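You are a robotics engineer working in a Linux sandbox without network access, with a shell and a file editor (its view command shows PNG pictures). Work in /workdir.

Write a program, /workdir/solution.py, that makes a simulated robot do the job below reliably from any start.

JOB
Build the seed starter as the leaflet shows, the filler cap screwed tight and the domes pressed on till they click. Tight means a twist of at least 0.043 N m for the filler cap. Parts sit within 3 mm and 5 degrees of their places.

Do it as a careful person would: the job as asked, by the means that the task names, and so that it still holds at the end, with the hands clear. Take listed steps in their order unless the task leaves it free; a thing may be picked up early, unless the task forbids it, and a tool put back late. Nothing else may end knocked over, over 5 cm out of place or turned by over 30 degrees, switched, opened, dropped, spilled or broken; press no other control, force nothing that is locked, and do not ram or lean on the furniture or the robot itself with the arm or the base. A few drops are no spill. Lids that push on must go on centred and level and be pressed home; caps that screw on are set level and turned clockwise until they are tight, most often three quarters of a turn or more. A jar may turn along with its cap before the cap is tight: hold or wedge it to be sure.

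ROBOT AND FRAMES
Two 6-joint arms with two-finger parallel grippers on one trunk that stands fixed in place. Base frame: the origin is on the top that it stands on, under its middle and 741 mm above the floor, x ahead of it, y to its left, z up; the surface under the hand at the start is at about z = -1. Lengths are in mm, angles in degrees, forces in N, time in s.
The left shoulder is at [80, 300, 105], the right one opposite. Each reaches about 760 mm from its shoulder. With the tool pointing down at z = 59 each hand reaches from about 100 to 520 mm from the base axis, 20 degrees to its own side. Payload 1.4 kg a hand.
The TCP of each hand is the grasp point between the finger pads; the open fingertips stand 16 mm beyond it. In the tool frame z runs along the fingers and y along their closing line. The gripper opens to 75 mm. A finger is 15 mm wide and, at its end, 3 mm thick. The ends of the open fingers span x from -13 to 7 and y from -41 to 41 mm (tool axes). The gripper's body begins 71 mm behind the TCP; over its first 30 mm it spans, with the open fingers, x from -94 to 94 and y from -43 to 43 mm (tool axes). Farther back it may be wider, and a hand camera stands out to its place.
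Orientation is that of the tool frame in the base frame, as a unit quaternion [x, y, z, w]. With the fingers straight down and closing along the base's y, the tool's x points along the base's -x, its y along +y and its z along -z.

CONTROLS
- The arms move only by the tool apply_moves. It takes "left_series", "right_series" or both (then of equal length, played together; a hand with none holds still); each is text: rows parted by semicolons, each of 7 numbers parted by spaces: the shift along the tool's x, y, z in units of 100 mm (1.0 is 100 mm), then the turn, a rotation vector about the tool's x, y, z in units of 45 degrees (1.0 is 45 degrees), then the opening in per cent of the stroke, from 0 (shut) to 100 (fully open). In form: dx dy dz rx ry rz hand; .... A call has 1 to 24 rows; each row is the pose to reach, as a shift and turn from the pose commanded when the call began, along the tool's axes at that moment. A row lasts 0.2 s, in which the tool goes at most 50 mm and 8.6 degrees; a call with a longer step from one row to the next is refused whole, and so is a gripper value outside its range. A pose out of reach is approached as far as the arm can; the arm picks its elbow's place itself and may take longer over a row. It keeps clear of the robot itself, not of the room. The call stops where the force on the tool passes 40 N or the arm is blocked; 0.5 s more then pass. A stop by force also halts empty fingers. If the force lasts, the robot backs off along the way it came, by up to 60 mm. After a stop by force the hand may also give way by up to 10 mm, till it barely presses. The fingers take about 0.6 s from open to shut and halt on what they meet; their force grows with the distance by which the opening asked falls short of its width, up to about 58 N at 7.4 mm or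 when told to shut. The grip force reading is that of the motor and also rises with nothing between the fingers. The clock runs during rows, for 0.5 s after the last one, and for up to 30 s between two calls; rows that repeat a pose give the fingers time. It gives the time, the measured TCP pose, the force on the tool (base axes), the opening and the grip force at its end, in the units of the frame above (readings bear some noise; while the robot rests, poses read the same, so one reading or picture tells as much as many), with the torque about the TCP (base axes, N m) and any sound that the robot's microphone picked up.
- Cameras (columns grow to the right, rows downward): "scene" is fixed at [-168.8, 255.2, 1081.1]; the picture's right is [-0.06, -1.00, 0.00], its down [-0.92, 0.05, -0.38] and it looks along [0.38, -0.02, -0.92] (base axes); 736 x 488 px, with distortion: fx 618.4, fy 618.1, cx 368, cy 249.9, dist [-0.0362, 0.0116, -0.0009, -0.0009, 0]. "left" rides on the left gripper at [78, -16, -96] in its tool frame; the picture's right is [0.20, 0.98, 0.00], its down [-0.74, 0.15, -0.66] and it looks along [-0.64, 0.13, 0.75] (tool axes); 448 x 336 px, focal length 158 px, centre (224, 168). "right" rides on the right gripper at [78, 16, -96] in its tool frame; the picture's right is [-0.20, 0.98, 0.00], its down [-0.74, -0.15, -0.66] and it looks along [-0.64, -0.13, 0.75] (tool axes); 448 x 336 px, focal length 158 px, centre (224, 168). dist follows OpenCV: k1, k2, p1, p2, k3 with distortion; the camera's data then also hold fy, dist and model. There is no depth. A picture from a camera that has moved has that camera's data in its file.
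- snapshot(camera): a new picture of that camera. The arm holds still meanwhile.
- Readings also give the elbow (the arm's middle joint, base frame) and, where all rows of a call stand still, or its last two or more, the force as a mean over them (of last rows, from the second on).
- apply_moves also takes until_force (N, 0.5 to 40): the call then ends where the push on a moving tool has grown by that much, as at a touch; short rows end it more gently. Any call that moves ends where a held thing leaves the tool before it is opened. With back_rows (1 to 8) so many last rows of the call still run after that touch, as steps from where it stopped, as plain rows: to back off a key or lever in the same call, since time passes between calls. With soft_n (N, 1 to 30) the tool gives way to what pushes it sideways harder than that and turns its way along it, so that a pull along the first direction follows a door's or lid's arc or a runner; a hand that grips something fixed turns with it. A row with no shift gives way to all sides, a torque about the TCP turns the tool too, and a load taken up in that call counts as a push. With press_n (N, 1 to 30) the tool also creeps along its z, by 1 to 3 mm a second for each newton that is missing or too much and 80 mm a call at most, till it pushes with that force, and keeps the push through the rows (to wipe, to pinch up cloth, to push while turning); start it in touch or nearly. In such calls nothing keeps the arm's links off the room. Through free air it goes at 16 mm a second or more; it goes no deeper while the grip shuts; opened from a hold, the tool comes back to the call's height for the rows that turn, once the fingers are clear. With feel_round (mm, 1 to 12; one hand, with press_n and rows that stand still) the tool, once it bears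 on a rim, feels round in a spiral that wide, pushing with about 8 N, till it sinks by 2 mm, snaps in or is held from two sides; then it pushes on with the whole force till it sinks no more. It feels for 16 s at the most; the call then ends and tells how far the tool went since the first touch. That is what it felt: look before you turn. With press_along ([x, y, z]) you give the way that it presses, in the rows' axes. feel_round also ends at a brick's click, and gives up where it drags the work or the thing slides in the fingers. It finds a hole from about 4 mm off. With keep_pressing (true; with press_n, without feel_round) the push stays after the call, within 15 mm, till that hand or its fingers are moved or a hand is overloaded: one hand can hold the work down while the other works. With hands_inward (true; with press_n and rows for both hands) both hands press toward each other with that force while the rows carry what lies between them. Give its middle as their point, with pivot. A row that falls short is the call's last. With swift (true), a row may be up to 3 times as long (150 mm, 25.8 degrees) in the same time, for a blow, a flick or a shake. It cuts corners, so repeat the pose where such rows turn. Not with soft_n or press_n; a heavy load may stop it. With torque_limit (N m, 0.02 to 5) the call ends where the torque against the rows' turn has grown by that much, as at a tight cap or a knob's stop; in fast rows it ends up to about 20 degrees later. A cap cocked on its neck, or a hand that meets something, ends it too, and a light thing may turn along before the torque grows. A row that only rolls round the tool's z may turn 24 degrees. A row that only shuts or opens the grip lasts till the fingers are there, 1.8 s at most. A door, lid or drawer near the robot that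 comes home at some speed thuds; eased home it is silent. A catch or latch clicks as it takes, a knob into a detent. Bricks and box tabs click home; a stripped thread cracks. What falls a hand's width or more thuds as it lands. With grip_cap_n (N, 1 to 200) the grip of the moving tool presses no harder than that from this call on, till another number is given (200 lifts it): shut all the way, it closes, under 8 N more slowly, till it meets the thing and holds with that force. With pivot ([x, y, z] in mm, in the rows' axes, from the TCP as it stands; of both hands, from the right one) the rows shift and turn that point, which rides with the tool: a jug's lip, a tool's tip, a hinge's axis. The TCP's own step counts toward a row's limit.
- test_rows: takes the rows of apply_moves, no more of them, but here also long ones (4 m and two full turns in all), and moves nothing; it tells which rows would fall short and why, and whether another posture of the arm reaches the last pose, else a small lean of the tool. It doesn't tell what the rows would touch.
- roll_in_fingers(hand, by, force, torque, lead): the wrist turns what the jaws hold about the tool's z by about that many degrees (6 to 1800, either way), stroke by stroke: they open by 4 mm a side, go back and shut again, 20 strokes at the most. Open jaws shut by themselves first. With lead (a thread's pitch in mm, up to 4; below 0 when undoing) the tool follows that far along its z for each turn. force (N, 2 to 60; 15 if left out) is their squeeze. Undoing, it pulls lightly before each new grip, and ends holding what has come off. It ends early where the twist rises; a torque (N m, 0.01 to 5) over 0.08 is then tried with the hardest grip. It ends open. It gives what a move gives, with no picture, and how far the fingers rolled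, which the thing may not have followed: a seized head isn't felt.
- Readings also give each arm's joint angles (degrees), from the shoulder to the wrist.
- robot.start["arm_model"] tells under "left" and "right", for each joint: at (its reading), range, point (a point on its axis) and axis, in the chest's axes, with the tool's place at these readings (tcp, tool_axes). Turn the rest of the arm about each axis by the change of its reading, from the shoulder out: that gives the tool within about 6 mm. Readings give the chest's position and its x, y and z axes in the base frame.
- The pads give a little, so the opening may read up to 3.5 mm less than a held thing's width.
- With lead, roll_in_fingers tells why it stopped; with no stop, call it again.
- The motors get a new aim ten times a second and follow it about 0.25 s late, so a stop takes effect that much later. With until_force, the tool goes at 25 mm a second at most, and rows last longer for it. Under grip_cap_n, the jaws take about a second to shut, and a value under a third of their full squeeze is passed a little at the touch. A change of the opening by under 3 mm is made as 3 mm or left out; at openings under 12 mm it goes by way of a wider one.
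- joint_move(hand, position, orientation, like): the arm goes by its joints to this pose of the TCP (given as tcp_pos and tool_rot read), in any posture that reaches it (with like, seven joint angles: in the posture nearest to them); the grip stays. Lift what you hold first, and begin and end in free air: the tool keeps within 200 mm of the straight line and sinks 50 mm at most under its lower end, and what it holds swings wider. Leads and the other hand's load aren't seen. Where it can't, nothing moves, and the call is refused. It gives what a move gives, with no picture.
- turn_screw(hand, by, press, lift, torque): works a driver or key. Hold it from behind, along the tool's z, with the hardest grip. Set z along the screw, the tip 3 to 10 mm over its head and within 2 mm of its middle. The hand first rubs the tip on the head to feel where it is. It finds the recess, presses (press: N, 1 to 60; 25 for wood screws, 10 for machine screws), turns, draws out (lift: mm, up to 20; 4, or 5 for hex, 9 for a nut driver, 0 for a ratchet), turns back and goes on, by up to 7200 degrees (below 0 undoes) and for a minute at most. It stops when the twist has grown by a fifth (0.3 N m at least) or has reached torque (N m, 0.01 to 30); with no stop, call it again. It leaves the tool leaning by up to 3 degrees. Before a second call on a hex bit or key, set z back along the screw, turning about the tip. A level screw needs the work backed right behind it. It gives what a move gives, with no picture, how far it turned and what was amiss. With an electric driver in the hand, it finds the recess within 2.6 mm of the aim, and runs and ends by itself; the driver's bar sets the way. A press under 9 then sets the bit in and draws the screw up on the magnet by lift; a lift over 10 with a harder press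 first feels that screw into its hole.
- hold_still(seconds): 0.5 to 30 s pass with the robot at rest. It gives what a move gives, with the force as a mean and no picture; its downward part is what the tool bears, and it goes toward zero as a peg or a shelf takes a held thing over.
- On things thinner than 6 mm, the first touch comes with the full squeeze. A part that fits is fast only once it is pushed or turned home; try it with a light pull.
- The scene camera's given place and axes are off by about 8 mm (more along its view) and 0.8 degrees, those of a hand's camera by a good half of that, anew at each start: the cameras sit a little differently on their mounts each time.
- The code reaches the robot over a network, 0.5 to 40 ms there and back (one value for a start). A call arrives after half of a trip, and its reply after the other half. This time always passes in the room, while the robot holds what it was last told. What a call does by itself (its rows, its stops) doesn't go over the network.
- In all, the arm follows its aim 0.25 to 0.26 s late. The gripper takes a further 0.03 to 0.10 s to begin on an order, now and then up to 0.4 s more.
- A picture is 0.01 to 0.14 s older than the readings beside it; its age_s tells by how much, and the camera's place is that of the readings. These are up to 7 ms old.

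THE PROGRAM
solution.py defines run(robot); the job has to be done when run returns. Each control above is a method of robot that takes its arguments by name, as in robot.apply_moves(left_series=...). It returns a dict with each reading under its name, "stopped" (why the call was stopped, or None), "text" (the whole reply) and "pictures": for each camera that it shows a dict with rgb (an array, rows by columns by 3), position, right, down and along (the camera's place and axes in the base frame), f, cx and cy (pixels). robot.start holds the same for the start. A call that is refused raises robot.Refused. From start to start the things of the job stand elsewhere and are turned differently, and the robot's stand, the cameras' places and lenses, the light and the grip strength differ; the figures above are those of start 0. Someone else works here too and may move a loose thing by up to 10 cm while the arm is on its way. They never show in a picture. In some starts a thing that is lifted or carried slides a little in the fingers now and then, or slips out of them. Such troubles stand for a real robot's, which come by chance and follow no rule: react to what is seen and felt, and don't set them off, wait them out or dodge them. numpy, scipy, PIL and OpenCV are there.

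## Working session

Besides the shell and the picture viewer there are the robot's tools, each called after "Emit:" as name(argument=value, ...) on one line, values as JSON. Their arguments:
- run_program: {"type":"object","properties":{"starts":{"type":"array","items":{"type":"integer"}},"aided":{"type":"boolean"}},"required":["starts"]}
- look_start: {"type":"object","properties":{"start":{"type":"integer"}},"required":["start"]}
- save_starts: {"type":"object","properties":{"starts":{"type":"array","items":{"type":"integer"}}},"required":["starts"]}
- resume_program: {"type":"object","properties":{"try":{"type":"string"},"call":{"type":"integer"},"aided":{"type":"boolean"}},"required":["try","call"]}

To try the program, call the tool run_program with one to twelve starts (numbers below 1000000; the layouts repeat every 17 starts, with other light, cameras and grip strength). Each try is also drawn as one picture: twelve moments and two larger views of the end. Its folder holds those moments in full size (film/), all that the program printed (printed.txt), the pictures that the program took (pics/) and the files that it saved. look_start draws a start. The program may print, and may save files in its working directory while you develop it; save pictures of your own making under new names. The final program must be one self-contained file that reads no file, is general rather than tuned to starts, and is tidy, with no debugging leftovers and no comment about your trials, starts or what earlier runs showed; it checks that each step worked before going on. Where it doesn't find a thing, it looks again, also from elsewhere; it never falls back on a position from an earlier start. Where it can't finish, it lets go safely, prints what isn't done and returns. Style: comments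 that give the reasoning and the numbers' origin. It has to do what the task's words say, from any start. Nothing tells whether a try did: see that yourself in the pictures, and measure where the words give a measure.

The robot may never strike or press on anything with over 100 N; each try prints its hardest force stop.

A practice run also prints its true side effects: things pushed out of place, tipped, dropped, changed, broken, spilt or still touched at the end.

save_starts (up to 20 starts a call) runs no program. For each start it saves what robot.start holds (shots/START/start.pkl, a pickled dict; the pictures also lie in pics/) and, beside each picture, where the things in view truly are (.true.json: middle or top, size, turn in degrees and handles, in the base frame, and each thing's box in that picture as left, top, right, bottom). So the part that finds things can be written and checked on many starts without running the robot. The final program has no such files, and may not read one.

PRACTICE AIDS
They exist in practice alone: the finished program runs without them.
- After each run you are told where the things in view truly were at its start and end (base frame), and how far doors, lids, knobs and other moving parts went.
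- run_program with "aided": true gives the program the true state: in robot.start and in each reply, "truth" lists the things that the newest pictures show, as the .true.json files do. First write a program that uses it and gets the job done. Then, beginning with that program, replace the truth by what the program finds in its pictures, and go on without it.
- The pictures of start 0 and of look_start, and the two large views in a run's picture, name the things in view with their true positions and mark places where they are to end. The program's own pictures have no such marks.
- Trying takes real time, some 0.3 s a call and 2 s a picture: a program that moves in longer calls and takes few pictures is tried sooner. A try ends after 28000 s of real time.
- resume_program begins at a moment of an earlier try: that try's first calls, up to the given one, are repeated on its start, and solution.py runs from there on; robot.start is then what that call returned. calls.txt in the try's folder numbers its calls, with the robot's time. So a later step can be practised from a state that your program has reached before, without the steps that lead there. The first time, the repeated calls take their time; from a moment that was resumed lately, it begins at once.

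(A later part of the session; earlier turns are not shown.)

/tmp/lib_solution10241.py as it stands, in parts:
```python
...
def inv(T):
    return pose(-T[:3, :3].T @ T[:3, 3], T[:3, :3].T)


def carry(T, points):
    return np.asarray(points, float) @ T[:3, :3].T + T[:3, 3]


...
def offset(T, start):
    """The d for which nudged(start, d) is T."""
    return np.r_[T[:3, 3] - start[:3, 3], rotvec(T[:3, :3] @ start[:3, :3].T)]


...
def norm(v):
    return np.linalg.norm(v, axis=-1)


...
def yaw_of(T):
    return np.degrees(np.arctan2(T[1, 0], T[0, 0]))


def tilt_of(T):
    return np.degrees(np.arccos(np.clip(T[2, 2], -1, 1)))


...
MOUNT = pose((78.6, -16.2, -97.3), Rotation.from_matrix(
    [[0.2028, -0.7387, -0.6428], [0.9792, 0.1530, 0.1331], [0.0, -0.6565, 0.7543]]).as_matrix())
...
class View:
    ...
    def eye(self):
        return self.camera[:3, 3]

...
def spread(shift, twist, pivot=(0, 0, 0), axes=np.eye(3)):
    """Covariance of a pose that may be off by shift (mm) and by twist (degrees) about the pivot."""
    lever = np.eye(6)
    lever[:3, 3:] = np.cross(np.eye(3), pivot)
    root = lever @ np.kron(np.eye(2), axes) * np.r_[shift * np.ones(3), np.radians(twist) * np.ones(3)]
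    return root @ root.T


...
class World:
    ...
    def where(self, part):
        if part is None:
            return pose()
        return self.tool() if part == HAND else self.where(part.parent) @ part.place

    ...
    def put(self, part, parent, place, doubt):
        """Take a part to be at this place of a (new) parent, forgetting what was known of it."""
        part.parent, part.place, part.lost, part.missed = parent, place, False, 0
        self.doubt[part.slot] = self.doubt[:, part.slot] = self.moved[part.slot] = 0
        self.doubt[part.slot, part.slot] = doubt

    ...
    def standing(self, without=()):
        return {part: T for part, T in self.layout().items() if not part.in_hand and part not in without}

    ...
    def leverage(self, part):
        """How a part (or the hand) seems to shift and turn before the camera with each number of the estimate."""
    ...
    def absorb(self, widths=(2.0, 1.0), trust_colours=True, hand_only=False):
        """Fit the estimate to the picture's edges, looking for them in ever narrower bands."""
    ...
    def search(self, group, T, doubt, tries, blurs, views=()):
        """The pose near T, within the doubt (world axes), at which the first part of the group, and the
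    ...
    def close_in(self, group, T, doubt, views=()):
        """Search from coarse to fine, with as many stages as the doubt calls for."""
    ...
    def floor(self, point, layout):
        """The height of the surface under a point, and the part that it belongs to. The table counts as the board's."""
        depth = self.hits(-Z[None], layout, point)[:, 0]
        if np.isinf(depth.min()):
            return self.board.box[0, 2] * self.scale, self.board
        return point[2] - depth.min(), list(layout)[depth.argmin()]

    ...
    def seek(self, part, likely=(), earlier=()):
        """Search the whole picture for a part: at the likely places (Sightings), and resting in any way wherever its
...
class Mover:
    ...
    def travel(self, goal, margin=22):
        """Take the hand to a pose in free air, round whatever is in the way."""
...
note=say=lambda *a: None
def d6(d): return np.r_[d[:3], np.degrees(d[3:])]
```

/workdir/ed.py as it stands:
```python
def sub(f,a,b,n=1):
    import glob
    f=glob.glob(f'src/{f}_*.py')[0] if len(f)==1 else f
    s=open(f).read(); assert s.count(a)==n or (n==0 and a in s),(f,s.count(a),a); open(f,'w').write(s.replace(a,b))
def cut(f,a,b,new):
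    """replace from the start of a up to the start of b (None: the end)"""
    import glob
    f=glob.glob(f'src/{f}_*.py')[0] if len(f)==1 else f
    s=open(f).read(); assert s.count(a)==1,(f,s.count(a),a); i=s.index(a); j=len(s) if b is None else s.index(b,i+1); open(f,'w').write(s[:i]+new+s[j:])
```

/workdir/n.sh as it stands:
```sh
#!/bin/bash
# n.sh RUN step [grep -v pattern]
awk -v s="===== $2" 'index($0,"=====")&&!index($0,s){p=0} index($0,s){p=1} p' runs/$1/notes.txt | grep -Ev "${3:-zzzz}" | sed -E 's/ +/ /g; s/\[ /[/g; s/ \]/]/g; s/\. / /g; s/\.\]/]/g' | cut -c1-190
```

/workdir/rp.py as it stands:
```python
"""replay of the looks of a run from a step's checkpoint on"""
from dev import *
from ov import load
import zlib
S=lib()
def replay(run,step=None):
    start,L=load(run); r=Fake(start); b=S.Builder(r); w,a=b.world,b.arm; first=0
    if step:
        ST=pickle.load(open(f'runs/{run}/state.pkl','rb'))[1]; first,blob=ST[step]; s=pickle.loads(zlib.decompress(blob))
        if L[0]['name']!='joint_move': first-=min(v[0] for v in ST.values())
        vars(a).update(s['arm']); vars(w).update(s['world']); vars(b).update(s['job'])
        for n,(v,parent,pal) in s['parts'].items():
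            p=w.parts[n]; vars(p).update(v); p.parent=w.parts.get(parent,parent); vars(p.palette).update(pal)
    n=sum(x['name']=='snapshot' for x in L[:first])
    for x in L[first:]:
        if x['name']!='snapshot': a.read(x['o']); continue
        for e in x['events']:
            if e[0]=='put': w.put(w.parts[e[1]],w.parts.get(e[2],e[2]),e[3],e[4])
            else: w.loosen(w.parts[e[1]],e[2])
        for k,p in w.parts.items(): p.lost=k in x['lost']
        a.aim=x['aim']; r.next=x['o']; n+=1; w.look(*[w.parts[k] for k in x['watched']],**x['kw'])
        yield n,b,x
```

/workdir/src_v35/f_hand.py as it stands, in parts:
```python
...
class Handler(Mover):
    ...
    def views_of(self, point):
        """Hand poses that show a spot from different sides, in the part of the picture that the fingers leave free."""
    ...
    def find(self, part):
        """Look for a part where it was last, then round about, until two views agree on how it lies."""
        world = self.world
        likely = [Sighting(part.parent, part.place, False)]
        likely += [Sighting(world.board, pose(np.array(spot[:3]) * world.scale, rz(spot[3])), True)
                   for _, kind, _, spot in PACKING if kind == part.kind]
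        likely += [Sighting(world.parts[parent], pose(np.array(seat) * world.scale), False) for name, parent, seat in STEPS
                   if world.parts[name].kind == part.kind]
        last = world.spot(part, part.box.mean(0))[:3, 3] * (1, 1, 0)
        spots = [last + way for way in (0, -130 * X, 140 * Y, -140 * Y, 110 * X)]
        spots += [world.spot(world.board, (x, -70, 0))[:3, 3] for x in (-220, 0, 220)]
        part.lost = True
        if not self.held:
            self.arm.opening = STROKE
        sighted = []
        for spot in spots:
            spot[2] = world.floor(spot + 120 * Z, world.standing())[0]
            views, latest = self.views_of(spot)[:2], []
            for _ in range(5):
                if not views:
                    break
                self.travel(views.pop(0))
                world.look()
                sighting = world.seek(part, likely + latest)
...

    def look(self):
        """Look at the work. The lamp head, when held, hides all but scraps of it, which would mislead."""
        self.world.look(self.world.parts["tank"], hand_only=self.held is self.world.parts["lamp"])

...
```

```bash
cd /workdir && cat /tmp/ev_035*.txt; tail -n +20 /tmp/ev_033*.txt | cut -c1-130 | awk -F'|' '{print $2}' | cut -c1-26 | tr -s ' ' | paste - - - - - 
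```

```text
== eps/035_start59.z deck
21 L e  5.3 tilt   0/  0 F 1.39 [1.39]  |   0s
22 L e  4.8 tilt   0/  0 F 1.30 [1.3]  |  e  5.0 tilt   0/  0 F 1.33 [1.37, 1.3] 7s
23   e  4.7 tilt   0/  0 F 1.24 [1.23]  |  e  4.8 tilt   0/  0 F 1.30 [1.36, 1.3, 1.24] 9s
24   e  5.1 tilt   0/  0 F 1.17 [1.16]  |  e  4.8 tilt   0/  0 F 1.23 [1.3, 1.24, 1.15] 10s
25   e 29.2 tilt   0/  0 F 1.24 [1.23]  |  e  3.8 tilt   0/  0 F 0.90 [1.21, 1.11, 0.55] 9s
== eps/035_start59.z deck
26 L e  0.9 tilt   0/  0 F 1.45 [1.44]  |   0s
27 L e  0.8 tilt   0/  0 F 1.31 [1.31]  |  e  0.9 tilt   0/  0 F 1.38 [1.44, 1.29] 7s
28   e  0.8 tilt   0/  0 F 1.32 [1.32]  |  e  0.6 tilt   0/  0 F 1.35 [1.43, 1.3, 1.29] 9s
29   e  1.2 tilt   0/  0 F 1.24 [1.24]  |  e  0.7 tilt   0/  0 F 1.27 [1.3, 1.29, 1.23] 9s
30   e  0.7 tilt   0/  0 F 1.23 [1.23]  |  e  0.5 tilt   0/  0 F 1.25 [1.29, 1.24, 1.22] 8s
== eps/035_start62.z pellet 1
69 L e128.7 tilt   0/  0 F 1.07 [1.07]  |   0s
70 L e128.6 tilt   0/  0 F 1.00 [1.0]  |  e128.5 tilt   0/  0 F 1.03 [1.06, 1.0] 2s
71   None  |  None 3s
72   e128.5 tilt   0/  0 F 0.91 [0.9]  |   0s
73   e128.7 tilt   0/  0 F 1.15 [1.14]  |  e128.7 tilt   0/  0 F 1.03 [0.9, 1.14] 2s
== eps/035_start63.z purple basket
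54 L e  4.3 tilt  29/ 27 n 0.93 [1.1]  |   0s
55 L e  8.2 tilt   0/ 27 F 1.08 [1.08]  |  e  3.1 tilt  28/ 27 n 1.03 [1.13, 1.12] 5s
56 L e  9.2 tilt   0/ 27 F 1.05 [1.05]  |  e  3.4 tilt  28/ 27 n 1.05 [1.1, 1.13, 1.09] 6s
57   None  |  None 1s
58   e 27.4 tilt  72/ 27 F 0.76 [0.79]  |   0s
59   e 33.0 tilt 155/ 27 n 1.01 [1.2]  |  e  2.6 tilt  28/ 27 n 0.96 [1.02, 1.09] 3s
== eps/035_start63.z purple basket
104 L e  2.2 tilt  72/ 73 F 1.07 [1.12]  |   0s
105 L e  1.8 tilt  72/ 73 F 1.04 [1.09]  |  e  2.2 tilt  72/ 73 F 1.07 [1.12, 1.07] 3s
106 L e  1.7 tilt  72/ 73 F 0.99 [1.03]  |  e  1.6 tilt  72/ 73 F 1.06 [1.11, 1.07, 1.03] 5s
107 L e  1.8 tilt  72/ 73 F 1.07 [1.12]  |  e  1.6 tilt  72/ 73 F 1.06 [1.07, 1.03, 1.11] 5s
108 L e  1.6 tilt  72/ 73 F 0.98 [1.03]  |  e  1.6 tilt  72/ 73 F 1.04 [1.03, 1.11, 1.03] 5s
109   e  9.2 tilt  72/ 73 F 0.92 [0.95]  |  e  1.6 tilt  72/ 73 F 1.03 [1.12, 1.02, 0.86] 3s
110   None  |  None 1s
111   e  3.0 tilt  72/ 73 F 1.11 [1.16]  |   0s
== eps/035_start64.z deck
25 L e 87.3 tilt   0/  0 F 0.57 [0.57]  |   0s
26 L e 75.5 tilt   0/  0 F 0.82 [0.82]  |  e  1.4 tilt   3/  0 n 1.06 [1.06, 1.22] 6s
27 L e 81.0 tilt   0/  0 F 0.70 [0.7]  |  e  1.1 tilt   0/  0 n 1.19 [1.23, 1.29, 1.22] 8s
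28 L e 61.7 tilt   3/  0 n 0.84 [0.99]  |  e  1.1 tilt   0/  0 n 1.20 [1.28, 1.22, 1.26] 9s
29 L e  1.0 tilt   0/  0 n 1.03 [1.18]  |  e  1.1 tilt   0/  0 n 1.17 [1.22, 1.26, 1.18] 8s
30 L e  2.1 tilt   0/  0 n 1.07 [1.2]  |  e  1.1 tilt   0/  0 n 1.16 [1.26, 1.17, 1.21] 8s
31 L e  1.4 tilt   0/  0 n 1.08 [1.23]  |  e  1.3 tilt   1/  0 n 1.15 [1.18, 1.21, 1.21] 8s
32 L e  1.7 tilt   1/  0 n 1.17 [1.32]  |  e  1.2 tilt   0/  0 n 1.17 [1.21, 1.15, 1.29] 8s
33 L e  1.3 tilt   1/  0 n 1.11 [1.26]  |  e  1.3 tilt   1/  0 n 1.19 [1.2, 1.27, 1.25] 7s
34 L e  1.2 tilt   1/  0 n 1.07 [1.22]  |  e  1.2 tilt   1/  0 n 1.19 [1.29, 1.24, 1.18] 8s
35 L e  1.5 tilt   1/  0 n 1.15 [1.3]  |  e  1.8 tilt   0/  0 n 1.21 [1.25, 1.2, 1.3] 8s
36 L e  0.9 tilt   1/  0 n 1.07 [1.22]  |  e  1.3 tilt   1/  0 n 1.19 [1.2, 1.3, 1.21] 7s
37 L e  1.6 tilt   2/  0 n 1.13 [1.28]  |  e  1.1 tilt   1/  0 n 1.20 [1.29, 1.21, 1.25] 8s
38   e  1.9 tilt   1/  0 n 1.07 [1.22]  |  e  1.1 tilt   1/  0 n 1.16 [1.22, 1.23, 1.19] 9s
39   e  0.9 tilt   0/  0 F 1.22 [1.2]  |  e  0.8 tilt   0/  0 F 1.20 [1.2, 1.19, 1.21] 9s
40   e  0.8 tilt   0/  0 F 1.15 [1.15]  |  e  0.8 tilt   0/  0 F 1.18 [1.2, 1.21, 1.15] 8s
 e 64.3 tilt 77/ 59 n 0.	 e138.4 tilt 72/ 59 n 0.	 e274.6 tilt 91/ 59 n 0.		 0s
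 e 58.1 tilt 41/ 60 n 0.	 e 64.1 tilt 99/ 60 n 0.	 e131.4 tilt 69/ 60 n 0.		 0s
 e 57.5 tilt 42/ 60 n 0.	 e 70.0 tilt 81/ 60 n 0.	 e112.8 tilt 73/ 60 n 0.		 0s
 e 62.3 tilt 43/ 60 n 0.	 None 5s	 0s	 e116.3 tilt 64/ 60 n 0.	 e106.6 tilt 73/ 60 n 0.
 e 73.7 tilt 90/ 60 F 0.	 e 69.1 tilt 77/ 60 n 0.	 e 67.3 tilt 90/ 60 n 0.	 e272.6 tilt 96/ 60 n 0.	 e279.7 tilt 87/ 60 n 0.
 e291.6 tilt 92/ 60 n 0.	 e 64.2 tilt 65/ 60 n 0.	 e 9.0 tilt 61/ 60 n 0.	 e 49.2 tilt 90/ 60 F 1.	 e 50.7 tilt 90/ 60 F 0.
 e 61.6 tilt 90/ 60 F 0.	 e 51.4 tilt 90/ 60 F 0.	 None 8s	 0s	 e292.6 tilt 90/ 60 F 0.
 e292.1 tilt 90/ 60 F 0.	 e 62.0 tilt 104/ 60 n 0.	 e 66.3 tilt 106/ 60 n 0.		 0s
 e287.9 tilt 93/ 60 n 0.	 e285.6 tilt 91/ 60 n 0.	 e 56.6 tilt 112/ 60 n 0.	 e 74.8 tilt 65/ 60 n 0.	
```

```bash
cd /workdir && cat > /tmp/e.py <<'P'
from ed import *
cut('f','        sighted = []\n','    def look(self):','''        views, eyes, latest, marks = [], [], [], None
        for spot in spots:
            spot[2] = world.floor(spot + 120 * Z, world.standing())[0]
            outlooks = self.views_of(spot)[:2]
            for _ in range(6):
                if not outlooks:
                    break
                self.travel(outlooks.pop(0))
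                world.look()
                eyes.append(world.view.eye)
                sighting = world.seek(part, likely + latest, views)
                if views and not sighting and (sighting := world.seek(part, likely)):
                    views = []  # it has rolled on, or was not what it seemed
                if not sighting:
                    continue
                T = world.where(sighting.parent) @ sighting.place
                before, marks = marks, carry(T, (part.box.mean(0) + [0 * Z, 30 * Z]) * world.scale)
                note('sighted', len(views), sighting.parent.name, marks[0], int(tilt_of(sighting.place)), int(yaw_of(sighting.place)), sighting.flat)  # dev
                if views and norm(marks - before).max() < 5:
                    slack = spread((2, 2, 0.3), (0.3, 0.3, 2)) if sighting.flat else spread(2, 3)
                    world.put(part, sighting.parent, sighting.place, slack)
                    world.absorb()
                    return
                views, latest = views[-1:] + [world.view], [sighting]
                # The next look is from the side that is farthest from all earlier ones.
                outlooks[:0] = sorted(self.views_of(marks[0]), key=lambda T: -norm(carry(T, MOUNT[:3, 3]) - eyes).min())[:2]

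''')
sub('f','until two views agree on how it lies.','until a further view no longer changes how it seems to lie.')
P
cat ed.py; PYTHONPATH=. python /tmp/e.py; sed -n 122,168p src/f_hand.py; ./n.sh 035_start64 deck 'guess|settle|look#' | head -50
```

```text
def sub(f,a,b,n=1):
    import glob
    f=glob.glob(f'src/{f}_*.py')[0] if len(f)==1 else f
    s=open(f).read(); assert s.count(a)==n or (n==0 and a in s),(f,s.count(a),a); open(f,'w').write(s.replace(a,b))
def cut(f,a,b,new):
    """replace from the start of a up to the start of b (None: the end)"""
    import glob
    f=glob.glob(f'src/{f}_*.py')[0] if len(f)==1 else f
    s=open(f).read(); assert s.count(a)==1,(f,s.count(a),a); i=s.index(a); j=len(s) if b is None else s.index(b,i+1); open(f,'w').write(s[:i]+new+s[j:])
                    views.append(T)
                    break
        return views

    def find(self, part):
        """Look for a part where it was last, then round about, until a further view no longer changes how it seems to lie."""
        world = self.world
        likely = [Sighting(part.parent, part.place, False)]
        likely += [Sighting(world.board, pose(np.array(spot[:3]) * world.scale, rz(spot[3])), True)
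                   for _, kind, _, spot in PACKING if kind == part.kind]
        likely += [Sighting(world.parts[parent], pose(np.array(seat) * world.scale), False) for name, parent, seat in STEPS
                   if world.parts[name].kind == part.kind]
        last = world.spot(part, part.box.mean(0))[:3, 3] * (1, 1, 0)
        spots = [last + way for way in (0, -130 * X, 140 * Y, -140 * Y, 110 * X)]
        spots += [world.spot(world.board, (x, -70, 0))[:3, 3] for x in (-220, 0, 220)]
        part.lost = True
        if not self.held:
            self.arm.opening = STROKE
        views, eyes, latest, marks = [], [], [], None
        for spot in spots:
            spot[2] = world.floor(spot + 120 * Z, world.standing())[0]
            outlooks = self.views_of(spot)[:2]
            for _ in range(6):
                if not outlooks:
                    break
                self.travel(outlooks.pop(0))
                world.look()
                eyes.append(world.view.eye)
                sighting = world.seek(part, likely + latest, views)
                if views and not sighting and (sighting := world.seek(part, likely)):
                    views = []  # it has rolled on, or was not what it seemed
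                if not sighting:
                    continue
                T = world.where(sighting.parent) @ sighting.place
                before, marks = marks, carry(T, (part.box.mean(0) + [0 * Z, 30 * Z]) * world.scale)
                note('sighted', len(views), sighting.parent.name, marks[0], int(tilt_of(sighting.place)), int(yaw_of(sighting.place)), sighting.flat)  # dev
                if views and norm(marks - before).max() < 5:
                    slack = spread((2, 2, 0.3), (0.3, 0.3, 2)) if sighting.flat else spread(2, 3)
                    world.put(part, sighting.parent, sighting.place, slack)
                    world.absorb()
                    return
                views, latest = views[-1:] + [world.view], [sighting]
                # The next look is from the side that is farthest from all earlier ones.
                outlooks[:0] = sorted(self.views_of(marks[0]), key=lambda T: -norm(carry(T, MOUNT[:3, 3]) - eyes).min())[:2]

    def look(self):
        """Look at the work. The lamp head, when held, hides all but scraps of it, which would mislead."""
[57] ===== deck call 57
[57] grip 37.72 [-42.5 -2.3 129.9 52.8 90.3 -39.2]
[60] at deck 529.81 0.83 0.73
[62] at deck 517.54 0.81 0.70
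[69] in hand [0 -0.2 2.8 0.1 -0 0.3] 21.90
[70] EXTRA apply_moves {'stopped': 'stopped in row 18 (left hand): the held thing left the tool; the commanded pose is now the measured one', 'stopped in row 18 (left hand)': 'the held thing
[70] deck: it has slipped from the fingers
[73] ===== deck call 73
[75] sighted board [296.3 348 58] 19 -2 False
[77] sighted tank [307 391.4 19.8] 0 -1 True
[79] sighted board [299.4 371.4 19.7] 0 -1 True
[81] sighted tank [272.3 402.4 24.7] 0 -1 True
[83] sighted board [313.6 372.2 19.7] 0 -1 True
[85] sighted board [305.6 441.6 22.6] 20 0 False
[87] sighted board [295 443.1 19] 18 -1 False
[89] sighted board [296.9 343 91.7] 5 -1 False
[91] sighted board [297 408.5 82.3] 11 0 False
[93] sighted board [295.4 405.4 93.8] 0 -1 False
[95] sighted board [297 404.8 77.6] 10 0 False
[97] sighted board [295.4 405.2 93.5] 1 -1 False
[99] sighted board [296.2 405.2 94.2] 1 -1 False
[101] at tank 259.22 0.79 0.87
[104] at tank 272.14 0.83 0.89
[104] grip 41.33 [-20.1 5.7 104.3 70.4 90 -18.3]
[106] at deck 520.35 0.83 0.67
[108] at deck 532.72 0.78 0.69
[112] in hand [0.1 -0.4 0.2 0.2 -0.1 0.3] 21.90
[114] at tank 310.12 0.77 0.62
[119] probe -5.18 [-0.9 0.3 2.6]
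[120] lowered 2.25 [-2.4 -0.4 3.8]
[121] pushed 0.87 [0.3 0.8 7.4]
[125] at deck 525.38 0.80 0.69
[125] sits 0.80 0.46 0.02
```

```bash
cd /workdir && ./n.sh 035_start56 pump 'guess' | cut -c1-200
```

```text
[15] ===== pump call 15
[15] grip 40.75 [-70 9.2 109.6 61.8 91.3 -19.5]
[17] look#8 0.89 | err [-2.6 -0.3 -0.3] true 147 551 38 tilt 0 yaw -85
[17] at pump 89.07 0.84 0.77
[19] look#9 0.89 | err [-2.8 -0.5 -0.3] true 147 551 38 tilt 0 yaw -85
[19] at pump 99.18 0.83 0.80
[19] settle True 0 [0.3 0.5 0.2 0.3 -0.1 0.2] -> [0.3 0.5 0.2 0.3 -0.1 0.2]
[20] settle True 0 [-0.1 -0.5 -0.5 0.1 0.2 -0.3] -> [-0.1 -0.5 -0.5 0.1 0.2 -0.3]
[23] realign pump 0.41 0.00 1.03 [3 4.4 -3 -0.4 0.7 -1.1]
[23] look#10 0.89 pump:72/0.90/0.73 | err [-1.5 0.3 -0.8] true 147 552 65 tilt 0 yaw -85
[23] in hand [2.1 -2 -0.9 1.1 0.9 0.4] 11.40
[26] look#11 0.90 pump:60/0.66/0.67 | err [2 1 -1] true 314 295 73 tilt 1 yaw -90
[26] at tank 378.54 0.90 0.78
[28] look#12 0.88 pump:54/0.51/0.85 | err [2.2 0.8 -2.5] true 317 299 59 tilt 2 yaw -89
[34] settle True 6 [-1.6 -1.1 -6.5 -0.1 0.2 -0.1] -> [-2.4 -0.9 -8.4 0.3 0.7 0]
[35] look#13 0.88 pump:56/0.52/0.86 | err [2.2 0.8 -2.1] true 318 299 60 tilt 2 yaw -90
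[35] settle True 0 [-2.8 -0.8 -7.8 0.3 0.7 0.2] -> [-2.8 -0.8 -7.8 0.3 0.7 0.2]
[37] look#14 0.89 pump:38/0.51/0.77 | err [1.7 1.5 -2.1] true 317 298 49 tilt 1 yaw -90
[37] probe -3.09 [-1 -0.3 3]
[38] lowered 4.02 [-4.1 0.8 8.5]
[39] pushed 4.24 [0 0 8.5]
[39] pump: the pump does not come to rest at its depth
[40] ===== pump call 40
[42] look#15 0.91 pump:71/0.75/0.86 | err [2.4 1 -2.7] true 313 298 73 tilt 1 yaw -89
[42] at tank 386.24 0.90 0.86
[44] look#16 0.88 pump:53/0.51/0.89 | err [2.6 1.4 -2.4] true 316 298 59 tilt 2 yaw -89
[47] settle True 3 [-0.9 -0.5 -6.6 -0.1 0.1 0] -> [-3 -0.5 -7.3 0 1 0.8]
[48] look#17 0.89 pump:54/0.56/0.90 | err [2.1 1.4 -2.9] true 318 298 60 tilt 2 yaw -90
[48] settle True 0 [-2.9 -0.5 -7.1 0 1.1 0.9] -> [-2.9 -0.5 -7.1 0 1.1 0.9]
[50] look#18 0.89 pump:36/0.51/0.84 | err [2.2 0.8 -2.8] true 316 298 50 tilt 1 yaw -90
[50] probe -2.76 [-0.6 -0.4 3.5]
[51] lowered 3.82 [-3.2 -0.7 8.3]
[52] pushed 3.69 [-0.1 0.7 9.2]
[52] pump: the pump does not come to rest at its depth
[56] look#19 0.88 pump:70/0.80/0.68 | err [-2.5 1 -2.6] true 136 609 56 tilt 2 yaw -53
[60] ===== pump call 60
[62] look#20 0.89 | err [-2.6 0.1 -0.3] true 136 605 38 tilt 0 yaw -53
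[62] at tank 387.87 0.89 0.94
[65] look#21 0.87
[65] at tank 499.02 0.88 0.95
[65] grip 41.25 [-75.4 19.6 96.3 64.5 91.3 -20.1]
[67] look#22 0.88 | err [-1.9 -0.6 -0.3] true 136 605 38 tilt 0 yaw -53
[67] at pump 90.60 0.84 0.82
[69] look#23 0.88 | err [-2 -0.6 -0.3] true 136 605 38 tilt 0 yaw -53
[69] at pump 98.71 0.83 0.84
[69] settle True 0 [-0.6 -1.4 -1.1 -0.2 0.1 -0.2] -> [-0.6 -1.4 -1.1 -0.2 0.1 -0.2]
[70] settle True 0 [-0.3 -0.2 -1 -0.2 0.1 0.1] -> [-0.3 -0.2 -1 -0.2 0.1 0.1]
[73] realign board 0.87 1.07 1.09 [-0.1 -1.7 0.9 -0.1 -0.1 -0.3]
[73] realign pump 0.43 0.00 1.06 [1.3 2.2 -15 2.1 -0.9 1.9]
[73] look#24 0.89 pump:77/0.84/0.83 | err [-3 -2.4 2.7] true 136 603 48 tilt 1 yaw -50
[73] in hand [-1.2 3.2 11.1 -2.5 -0.4 -0.9] 11.40
[76] look#25 0.88 pump:78/0.75/0.89 | err [-0.6 -0.9 2.6] true 319 299 69 tilt 2 yaw -86
[76] at tank 498.38 0.84 0.88
[78] look#26 0.87 pump:78/0.68/0.92 | err [-0.9 -0.5 2.6] true 319 299 54 tilt 2 yaw -86
[86] settle False 8 [-0.2 0.6 -6.6 0.3 -0.4 -0.1] -> [-2.1 -0.9 -9.7 -0.3 1.2 0.1]
[87] look#27 0.87 pump:77/0.72/0.93 | err [-0.5 -1.1 2.5] true 320 301 57 tilt 0 yaw -86
[90] settle True 3 [-2.3 -1.1 -9.4 -0.2 1.1 0.1] -> [-3 -0.3 -7.5 -0.1 0.9 0]
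[92] look#28 0.87 pump:65/0.62/0.92 | err [-0.6 -0.9 2] true 317 299 44 tilt 2 yaw -86
[92] probe -4.05 [-3.4 0.3 4.2]
[93] lowered 3.58 [-5 0.2 6.6]
[94] pushed 3.45 [1.3 -0.5 8.3]
[94] pump: the pump does not come to rest at its depth
[95] ===== pump call 95
[97] look#29 0.87 pump:77/0.70/0.92 | err [-1 -0.7 1.9] true 320 300 70 tilt 0 yaw -85
[97] at tank 498.39 0.83 0.89
[99] look#30 0.86 pump:77/0.66/0.93 | err [-0.5 -1.6 1.2] true 318 301 55 tilt 0 yaw -85
[101] settle True 2 [0.2 -0.5 -6.2 -0.1 0.2 -0.2] -> [-2.9 0.4 -8 0.1 1.1 -0.2]
[102] look#31 0.86 pump:77/0.69/0.93 | err [-0.8 -1.2 0.9] true 321 300 57 tilt 1 yaw -85
[102] settle True 0 [-3 0.3 -7.8 0.1 1.2 -0.2] -> [-3 0.3 -7.8 0.1 1.2 -0.2]
[104] look#32 0.87 pump:77/0.62/0.93 | err [-1.1 -1.5 0.8] true 318 300 50 tilt 2 yaw -85
[104] probe 0.73 [-3.5 1.9 7.9]
[107] look#33 0.86 pump:77/0.50/0.93 | err [-1.4 -1.1 0.4] true 319 300 55 tilt 3 yaw -86
[108] settle True 1 [0.2 0.1 -5.3 0 -0.1 0.1] -> [-2.8 -0.8 -8.9 -0.2 1 0.1]
[109] look#34 0.86 pump:75/0.51/0.94 | err [-1.1 -1.1 0.8] true 321 301 58 tilt 4 yaw -86
[110] settle True 1 [-2.6 -1 -8.7 -0.3 1.1 0.1] -> [-2 -0.5 -6.2 -0.2 0.6 -0]
[112] look#35 0.85 pump:75/0.50/0.93 | err [-0.9 -1.1 0.5] true 320 300 50 tilt 2 yaw -85
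[112] probe 0.41 [-4.2 0.6 6.2]
[115] look#36 0.86 pump:75/0.51/0.93 | err [-1.2 -0.9 0.1] true 319 301 55 tilt 3 yaw -86
[123] settle False 8 [0.9 -0.9 -5 -0.2 -0.3 0.2] -> [-3.3 0.6 -8.3 0.5 1.1 0.5]
[124] look#37 0.85 pump:75/0.57/0.92 | err [-0.6 -0.7 0.5] true 322 300 58 tilt 4 yaw -86
[124] settle True 0 [-3.5 0.2 -8.4 0.3 1.2 0.5] -> [-3.5 0.2 -8.4 0.3 1.2 0.5]
[126] look#38 0.85 pump:75/0.50/0.93 | err [-0.3 -0.7 0.3] true 320 300 50 tilt 2 yaw -86
[126] probe 0.16 [-3.5 -0.8 7.7]
[129] look#39 0.87 pump:75/0.58/0.93 | err [-0.3 -0.9 -0.1] true 318 300 58 tilt 3 yaw -85
[132] settle True 3 [-0.9 -0.6 -7.8 -0.4 0.5 -0.3] -> [-2.9 0.3 -8.7 0.2 1 0.6]
[133] look#40 0.87 pump:74/0.60/0.92 | err [-0.5 -0.8 0.5] true 320 299 58 tilt 4 yaw -86
[141] settle False 8 [-3 0.7 -8.4 0.2 1 0.6] -> [-2.9 -1 -8.5 -0.7 1.3 -0.7]
[143] look#41 0.86 pump:63/0.58/0.92 | err [-0.1 -1.1 -0.2] true 315 299 49 tilt 2 yaw -85
[143] probe -1.34 [-1.1 -0.7 3.1]
[146] look#42 0.87 pump:74/0.64/0.92 | err [0 -0.8 -0.1] true 315 300 56 tilt 2 yaw -86
[147] settle True 1 [2.7 0.5 -5.7 0.2 -0.4 -0] -> [-3.6 -0.1 -9.2 0.1 1.2 0.2]
[148] look#43 0.86 pump:74/0.61/0.93 | err [-0.4 -1.3 -0.6] true 321 301 60 tilt 4 yaw -86
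[148] settle True 0 [-3.7 -0.1 -9.3 0.1 1.3 0.2] -> [-3.7 -0.1 -9.3 0.1 1.3 0.2]
[150] look#44 0.84 pump:73/0.52/0.94 | err [-0.4 -1.2 0.1] true 321 301 50 tilt 2 yaw -86
[150] probe -0.07 [-3.6 -1.4 3.8]
[153] look#45 0.87 pump:73/0.58/0.93 | err [-0.5 -0.7 -0.3] true 319 300 58 tilt 3 yaw -86
[155] settle True 2 [-0.7 -0.9 -7.5 -0.1 0.3 0] -> [-2.2 -0.2 -7.4 -0.4 0.8 -0.1]
[156] look#46 0.86 pump:73/0.63/0.93 | err [-0.2 -0.6 -0.5] true 320 299 58 tilt 3 yaw -85
[156] settle True 0 [-2.3 -0.2 -7.3 -0.5 1 -0.1] -> [-2.3 -0.2 -7.3 -0.5 1 -0.1]
[158] look#47 0.86 pump:73/0.55/0.93 | err [-0.5 -0.7 -0.2] true 319 300 50 tilt 2 yaw -86
[158] probe -0.33 [-3.3 1.3 7]
[161] look#48 0.87 pump:73/0.58/0.93 | err [0 -0.5 0] true 318 300 56 tilt 2 yaw -85
[169] settle False 8 [1.6 0.1 -5.8 0 -0.4 -0.2] -> [-3.2 -0 -6.8 0.2 0.8 0.4]
[170] look#49 0.86 pump:73/0.65/0.94 | err [0.1 -1.1 1.9] true 322 301 55 tilt 3 yaw -84
[176] settle True 6 [-3.3 -0.2 -6.7 0.1 1 0.3] -> [-2.4 -0.2 -7.3 0.1 0.7 0.1]
[178] look#50 0.85 pump:73/0.59/0.94 | err [0.2 -1.2 1.9] true 321 301 50 tilt 1 yaw -85
[178] probe 1.75 [-4.2 -0.6 4.5]
[181] look#51 0.87 pump:73/0.64/0.94 | err [0.3 -0.8 1] true 317 300 55 tilt 2 yaw -84
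[186] settle True 5 [-1.3 -0.8 -5.8 -0 0.4 0.2] -> [-3.4 -0.6 -8.2 -0.3 1.3 -0.6]
[187] look#52 0.86 pump:73/0.65/0.94 | err [1.1 -1.2 1.1] true 318 300 57 tilt 3 yaw -84
[195] settle False 8 [-3.6 -0.5 -7.9 -0.3 1.5 -0.6] -> [-1.8 -1.2 -6.1 -0.7 0.9 -0.4]
[197] look#53 0.87 pump:60/0.63/0.93 | err [0.3 -1.2 1] true 316 299 44 tilt 1 yaw -84
[197] probe -5.16 [-1.5 -0.1 3.9]
[198] lowered 2.34 [-2.4 0.9 5.2]
[199] pushed 2.06 [-0.2 0.4 8.3]
[203] look#54 0.88 | err [1.3 -0.1 -1.4] true 316 299 44 tilt 0 yaw -84
[203] at pump 70.16 0.77 0.93
[203] sits 0.77 0.52 0.02
```

```bash
cd /workdir && cat > wide.py <<'P'
"""replay: at each look with a held part, try a wide search and report gains"""
from rp import *
np.set_printoptions(precision=1)
rows=[]
for run in sys.argv[1:]:
    KN={}
    for n,b,x in replay(run):
        w=b.world; p=b.held
        if p is None: continue
        start=w.where(p); H=w.leverage(p)[:,p.slot]
        wide=H@S.spread((4,0.5,4),(3,12,6),-p.place[:3,3])@H.T
        narrow=H@S.spread((.3,.1,.3),(.2,.3,.3),-p.place[:3,3])@H.T
        st=w.random.bit_generator.state
        stayed=w.search([p],start,narrow,100,(1,1,1))[0]
        far,T=w.close_in([p],start,wide)
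        w.random.bit_generator.state=st
        tool=w.tool(); d=S.offset(S.inv(tool)@T@S.inv(p.place),np.eye(4))
        tr=x['o'].get('truth') or []
        c=S.carry(start,p.box.mean(0)*w.scale)-w.errors[38]*S.Z
        t=min((t for t in tr if t['name'].endswith({'lamp':'head'}.get(p.kind,p.kind)) and 'centre' in t),key=lambda t:S.norm(t['centre']-c),default={})
        print(run,n,p.kind,f'{p.shown:.0f} {p.edge_match:.2f} {stayed:.2f} {far:.2f}',*S.d6(d).round(1),'|',t.get('tilt'),round(S.tilt_of(start)),round(S.tilt_of(T)),'|',t.get('yaw'),round(S.yaw_of(start)),round(S.yaw_of(T)),flush=True)
P
ls -d runs/035_* | xargs -n1 basename | xargs -P 2 -n 1 sh -c 'OMP_NUM_THREADS=1 python wide.py $0 > /tmp/wide_$0.txt 2>&1'; cat /tmp/wide_* | wc -l
```

```text
849
```

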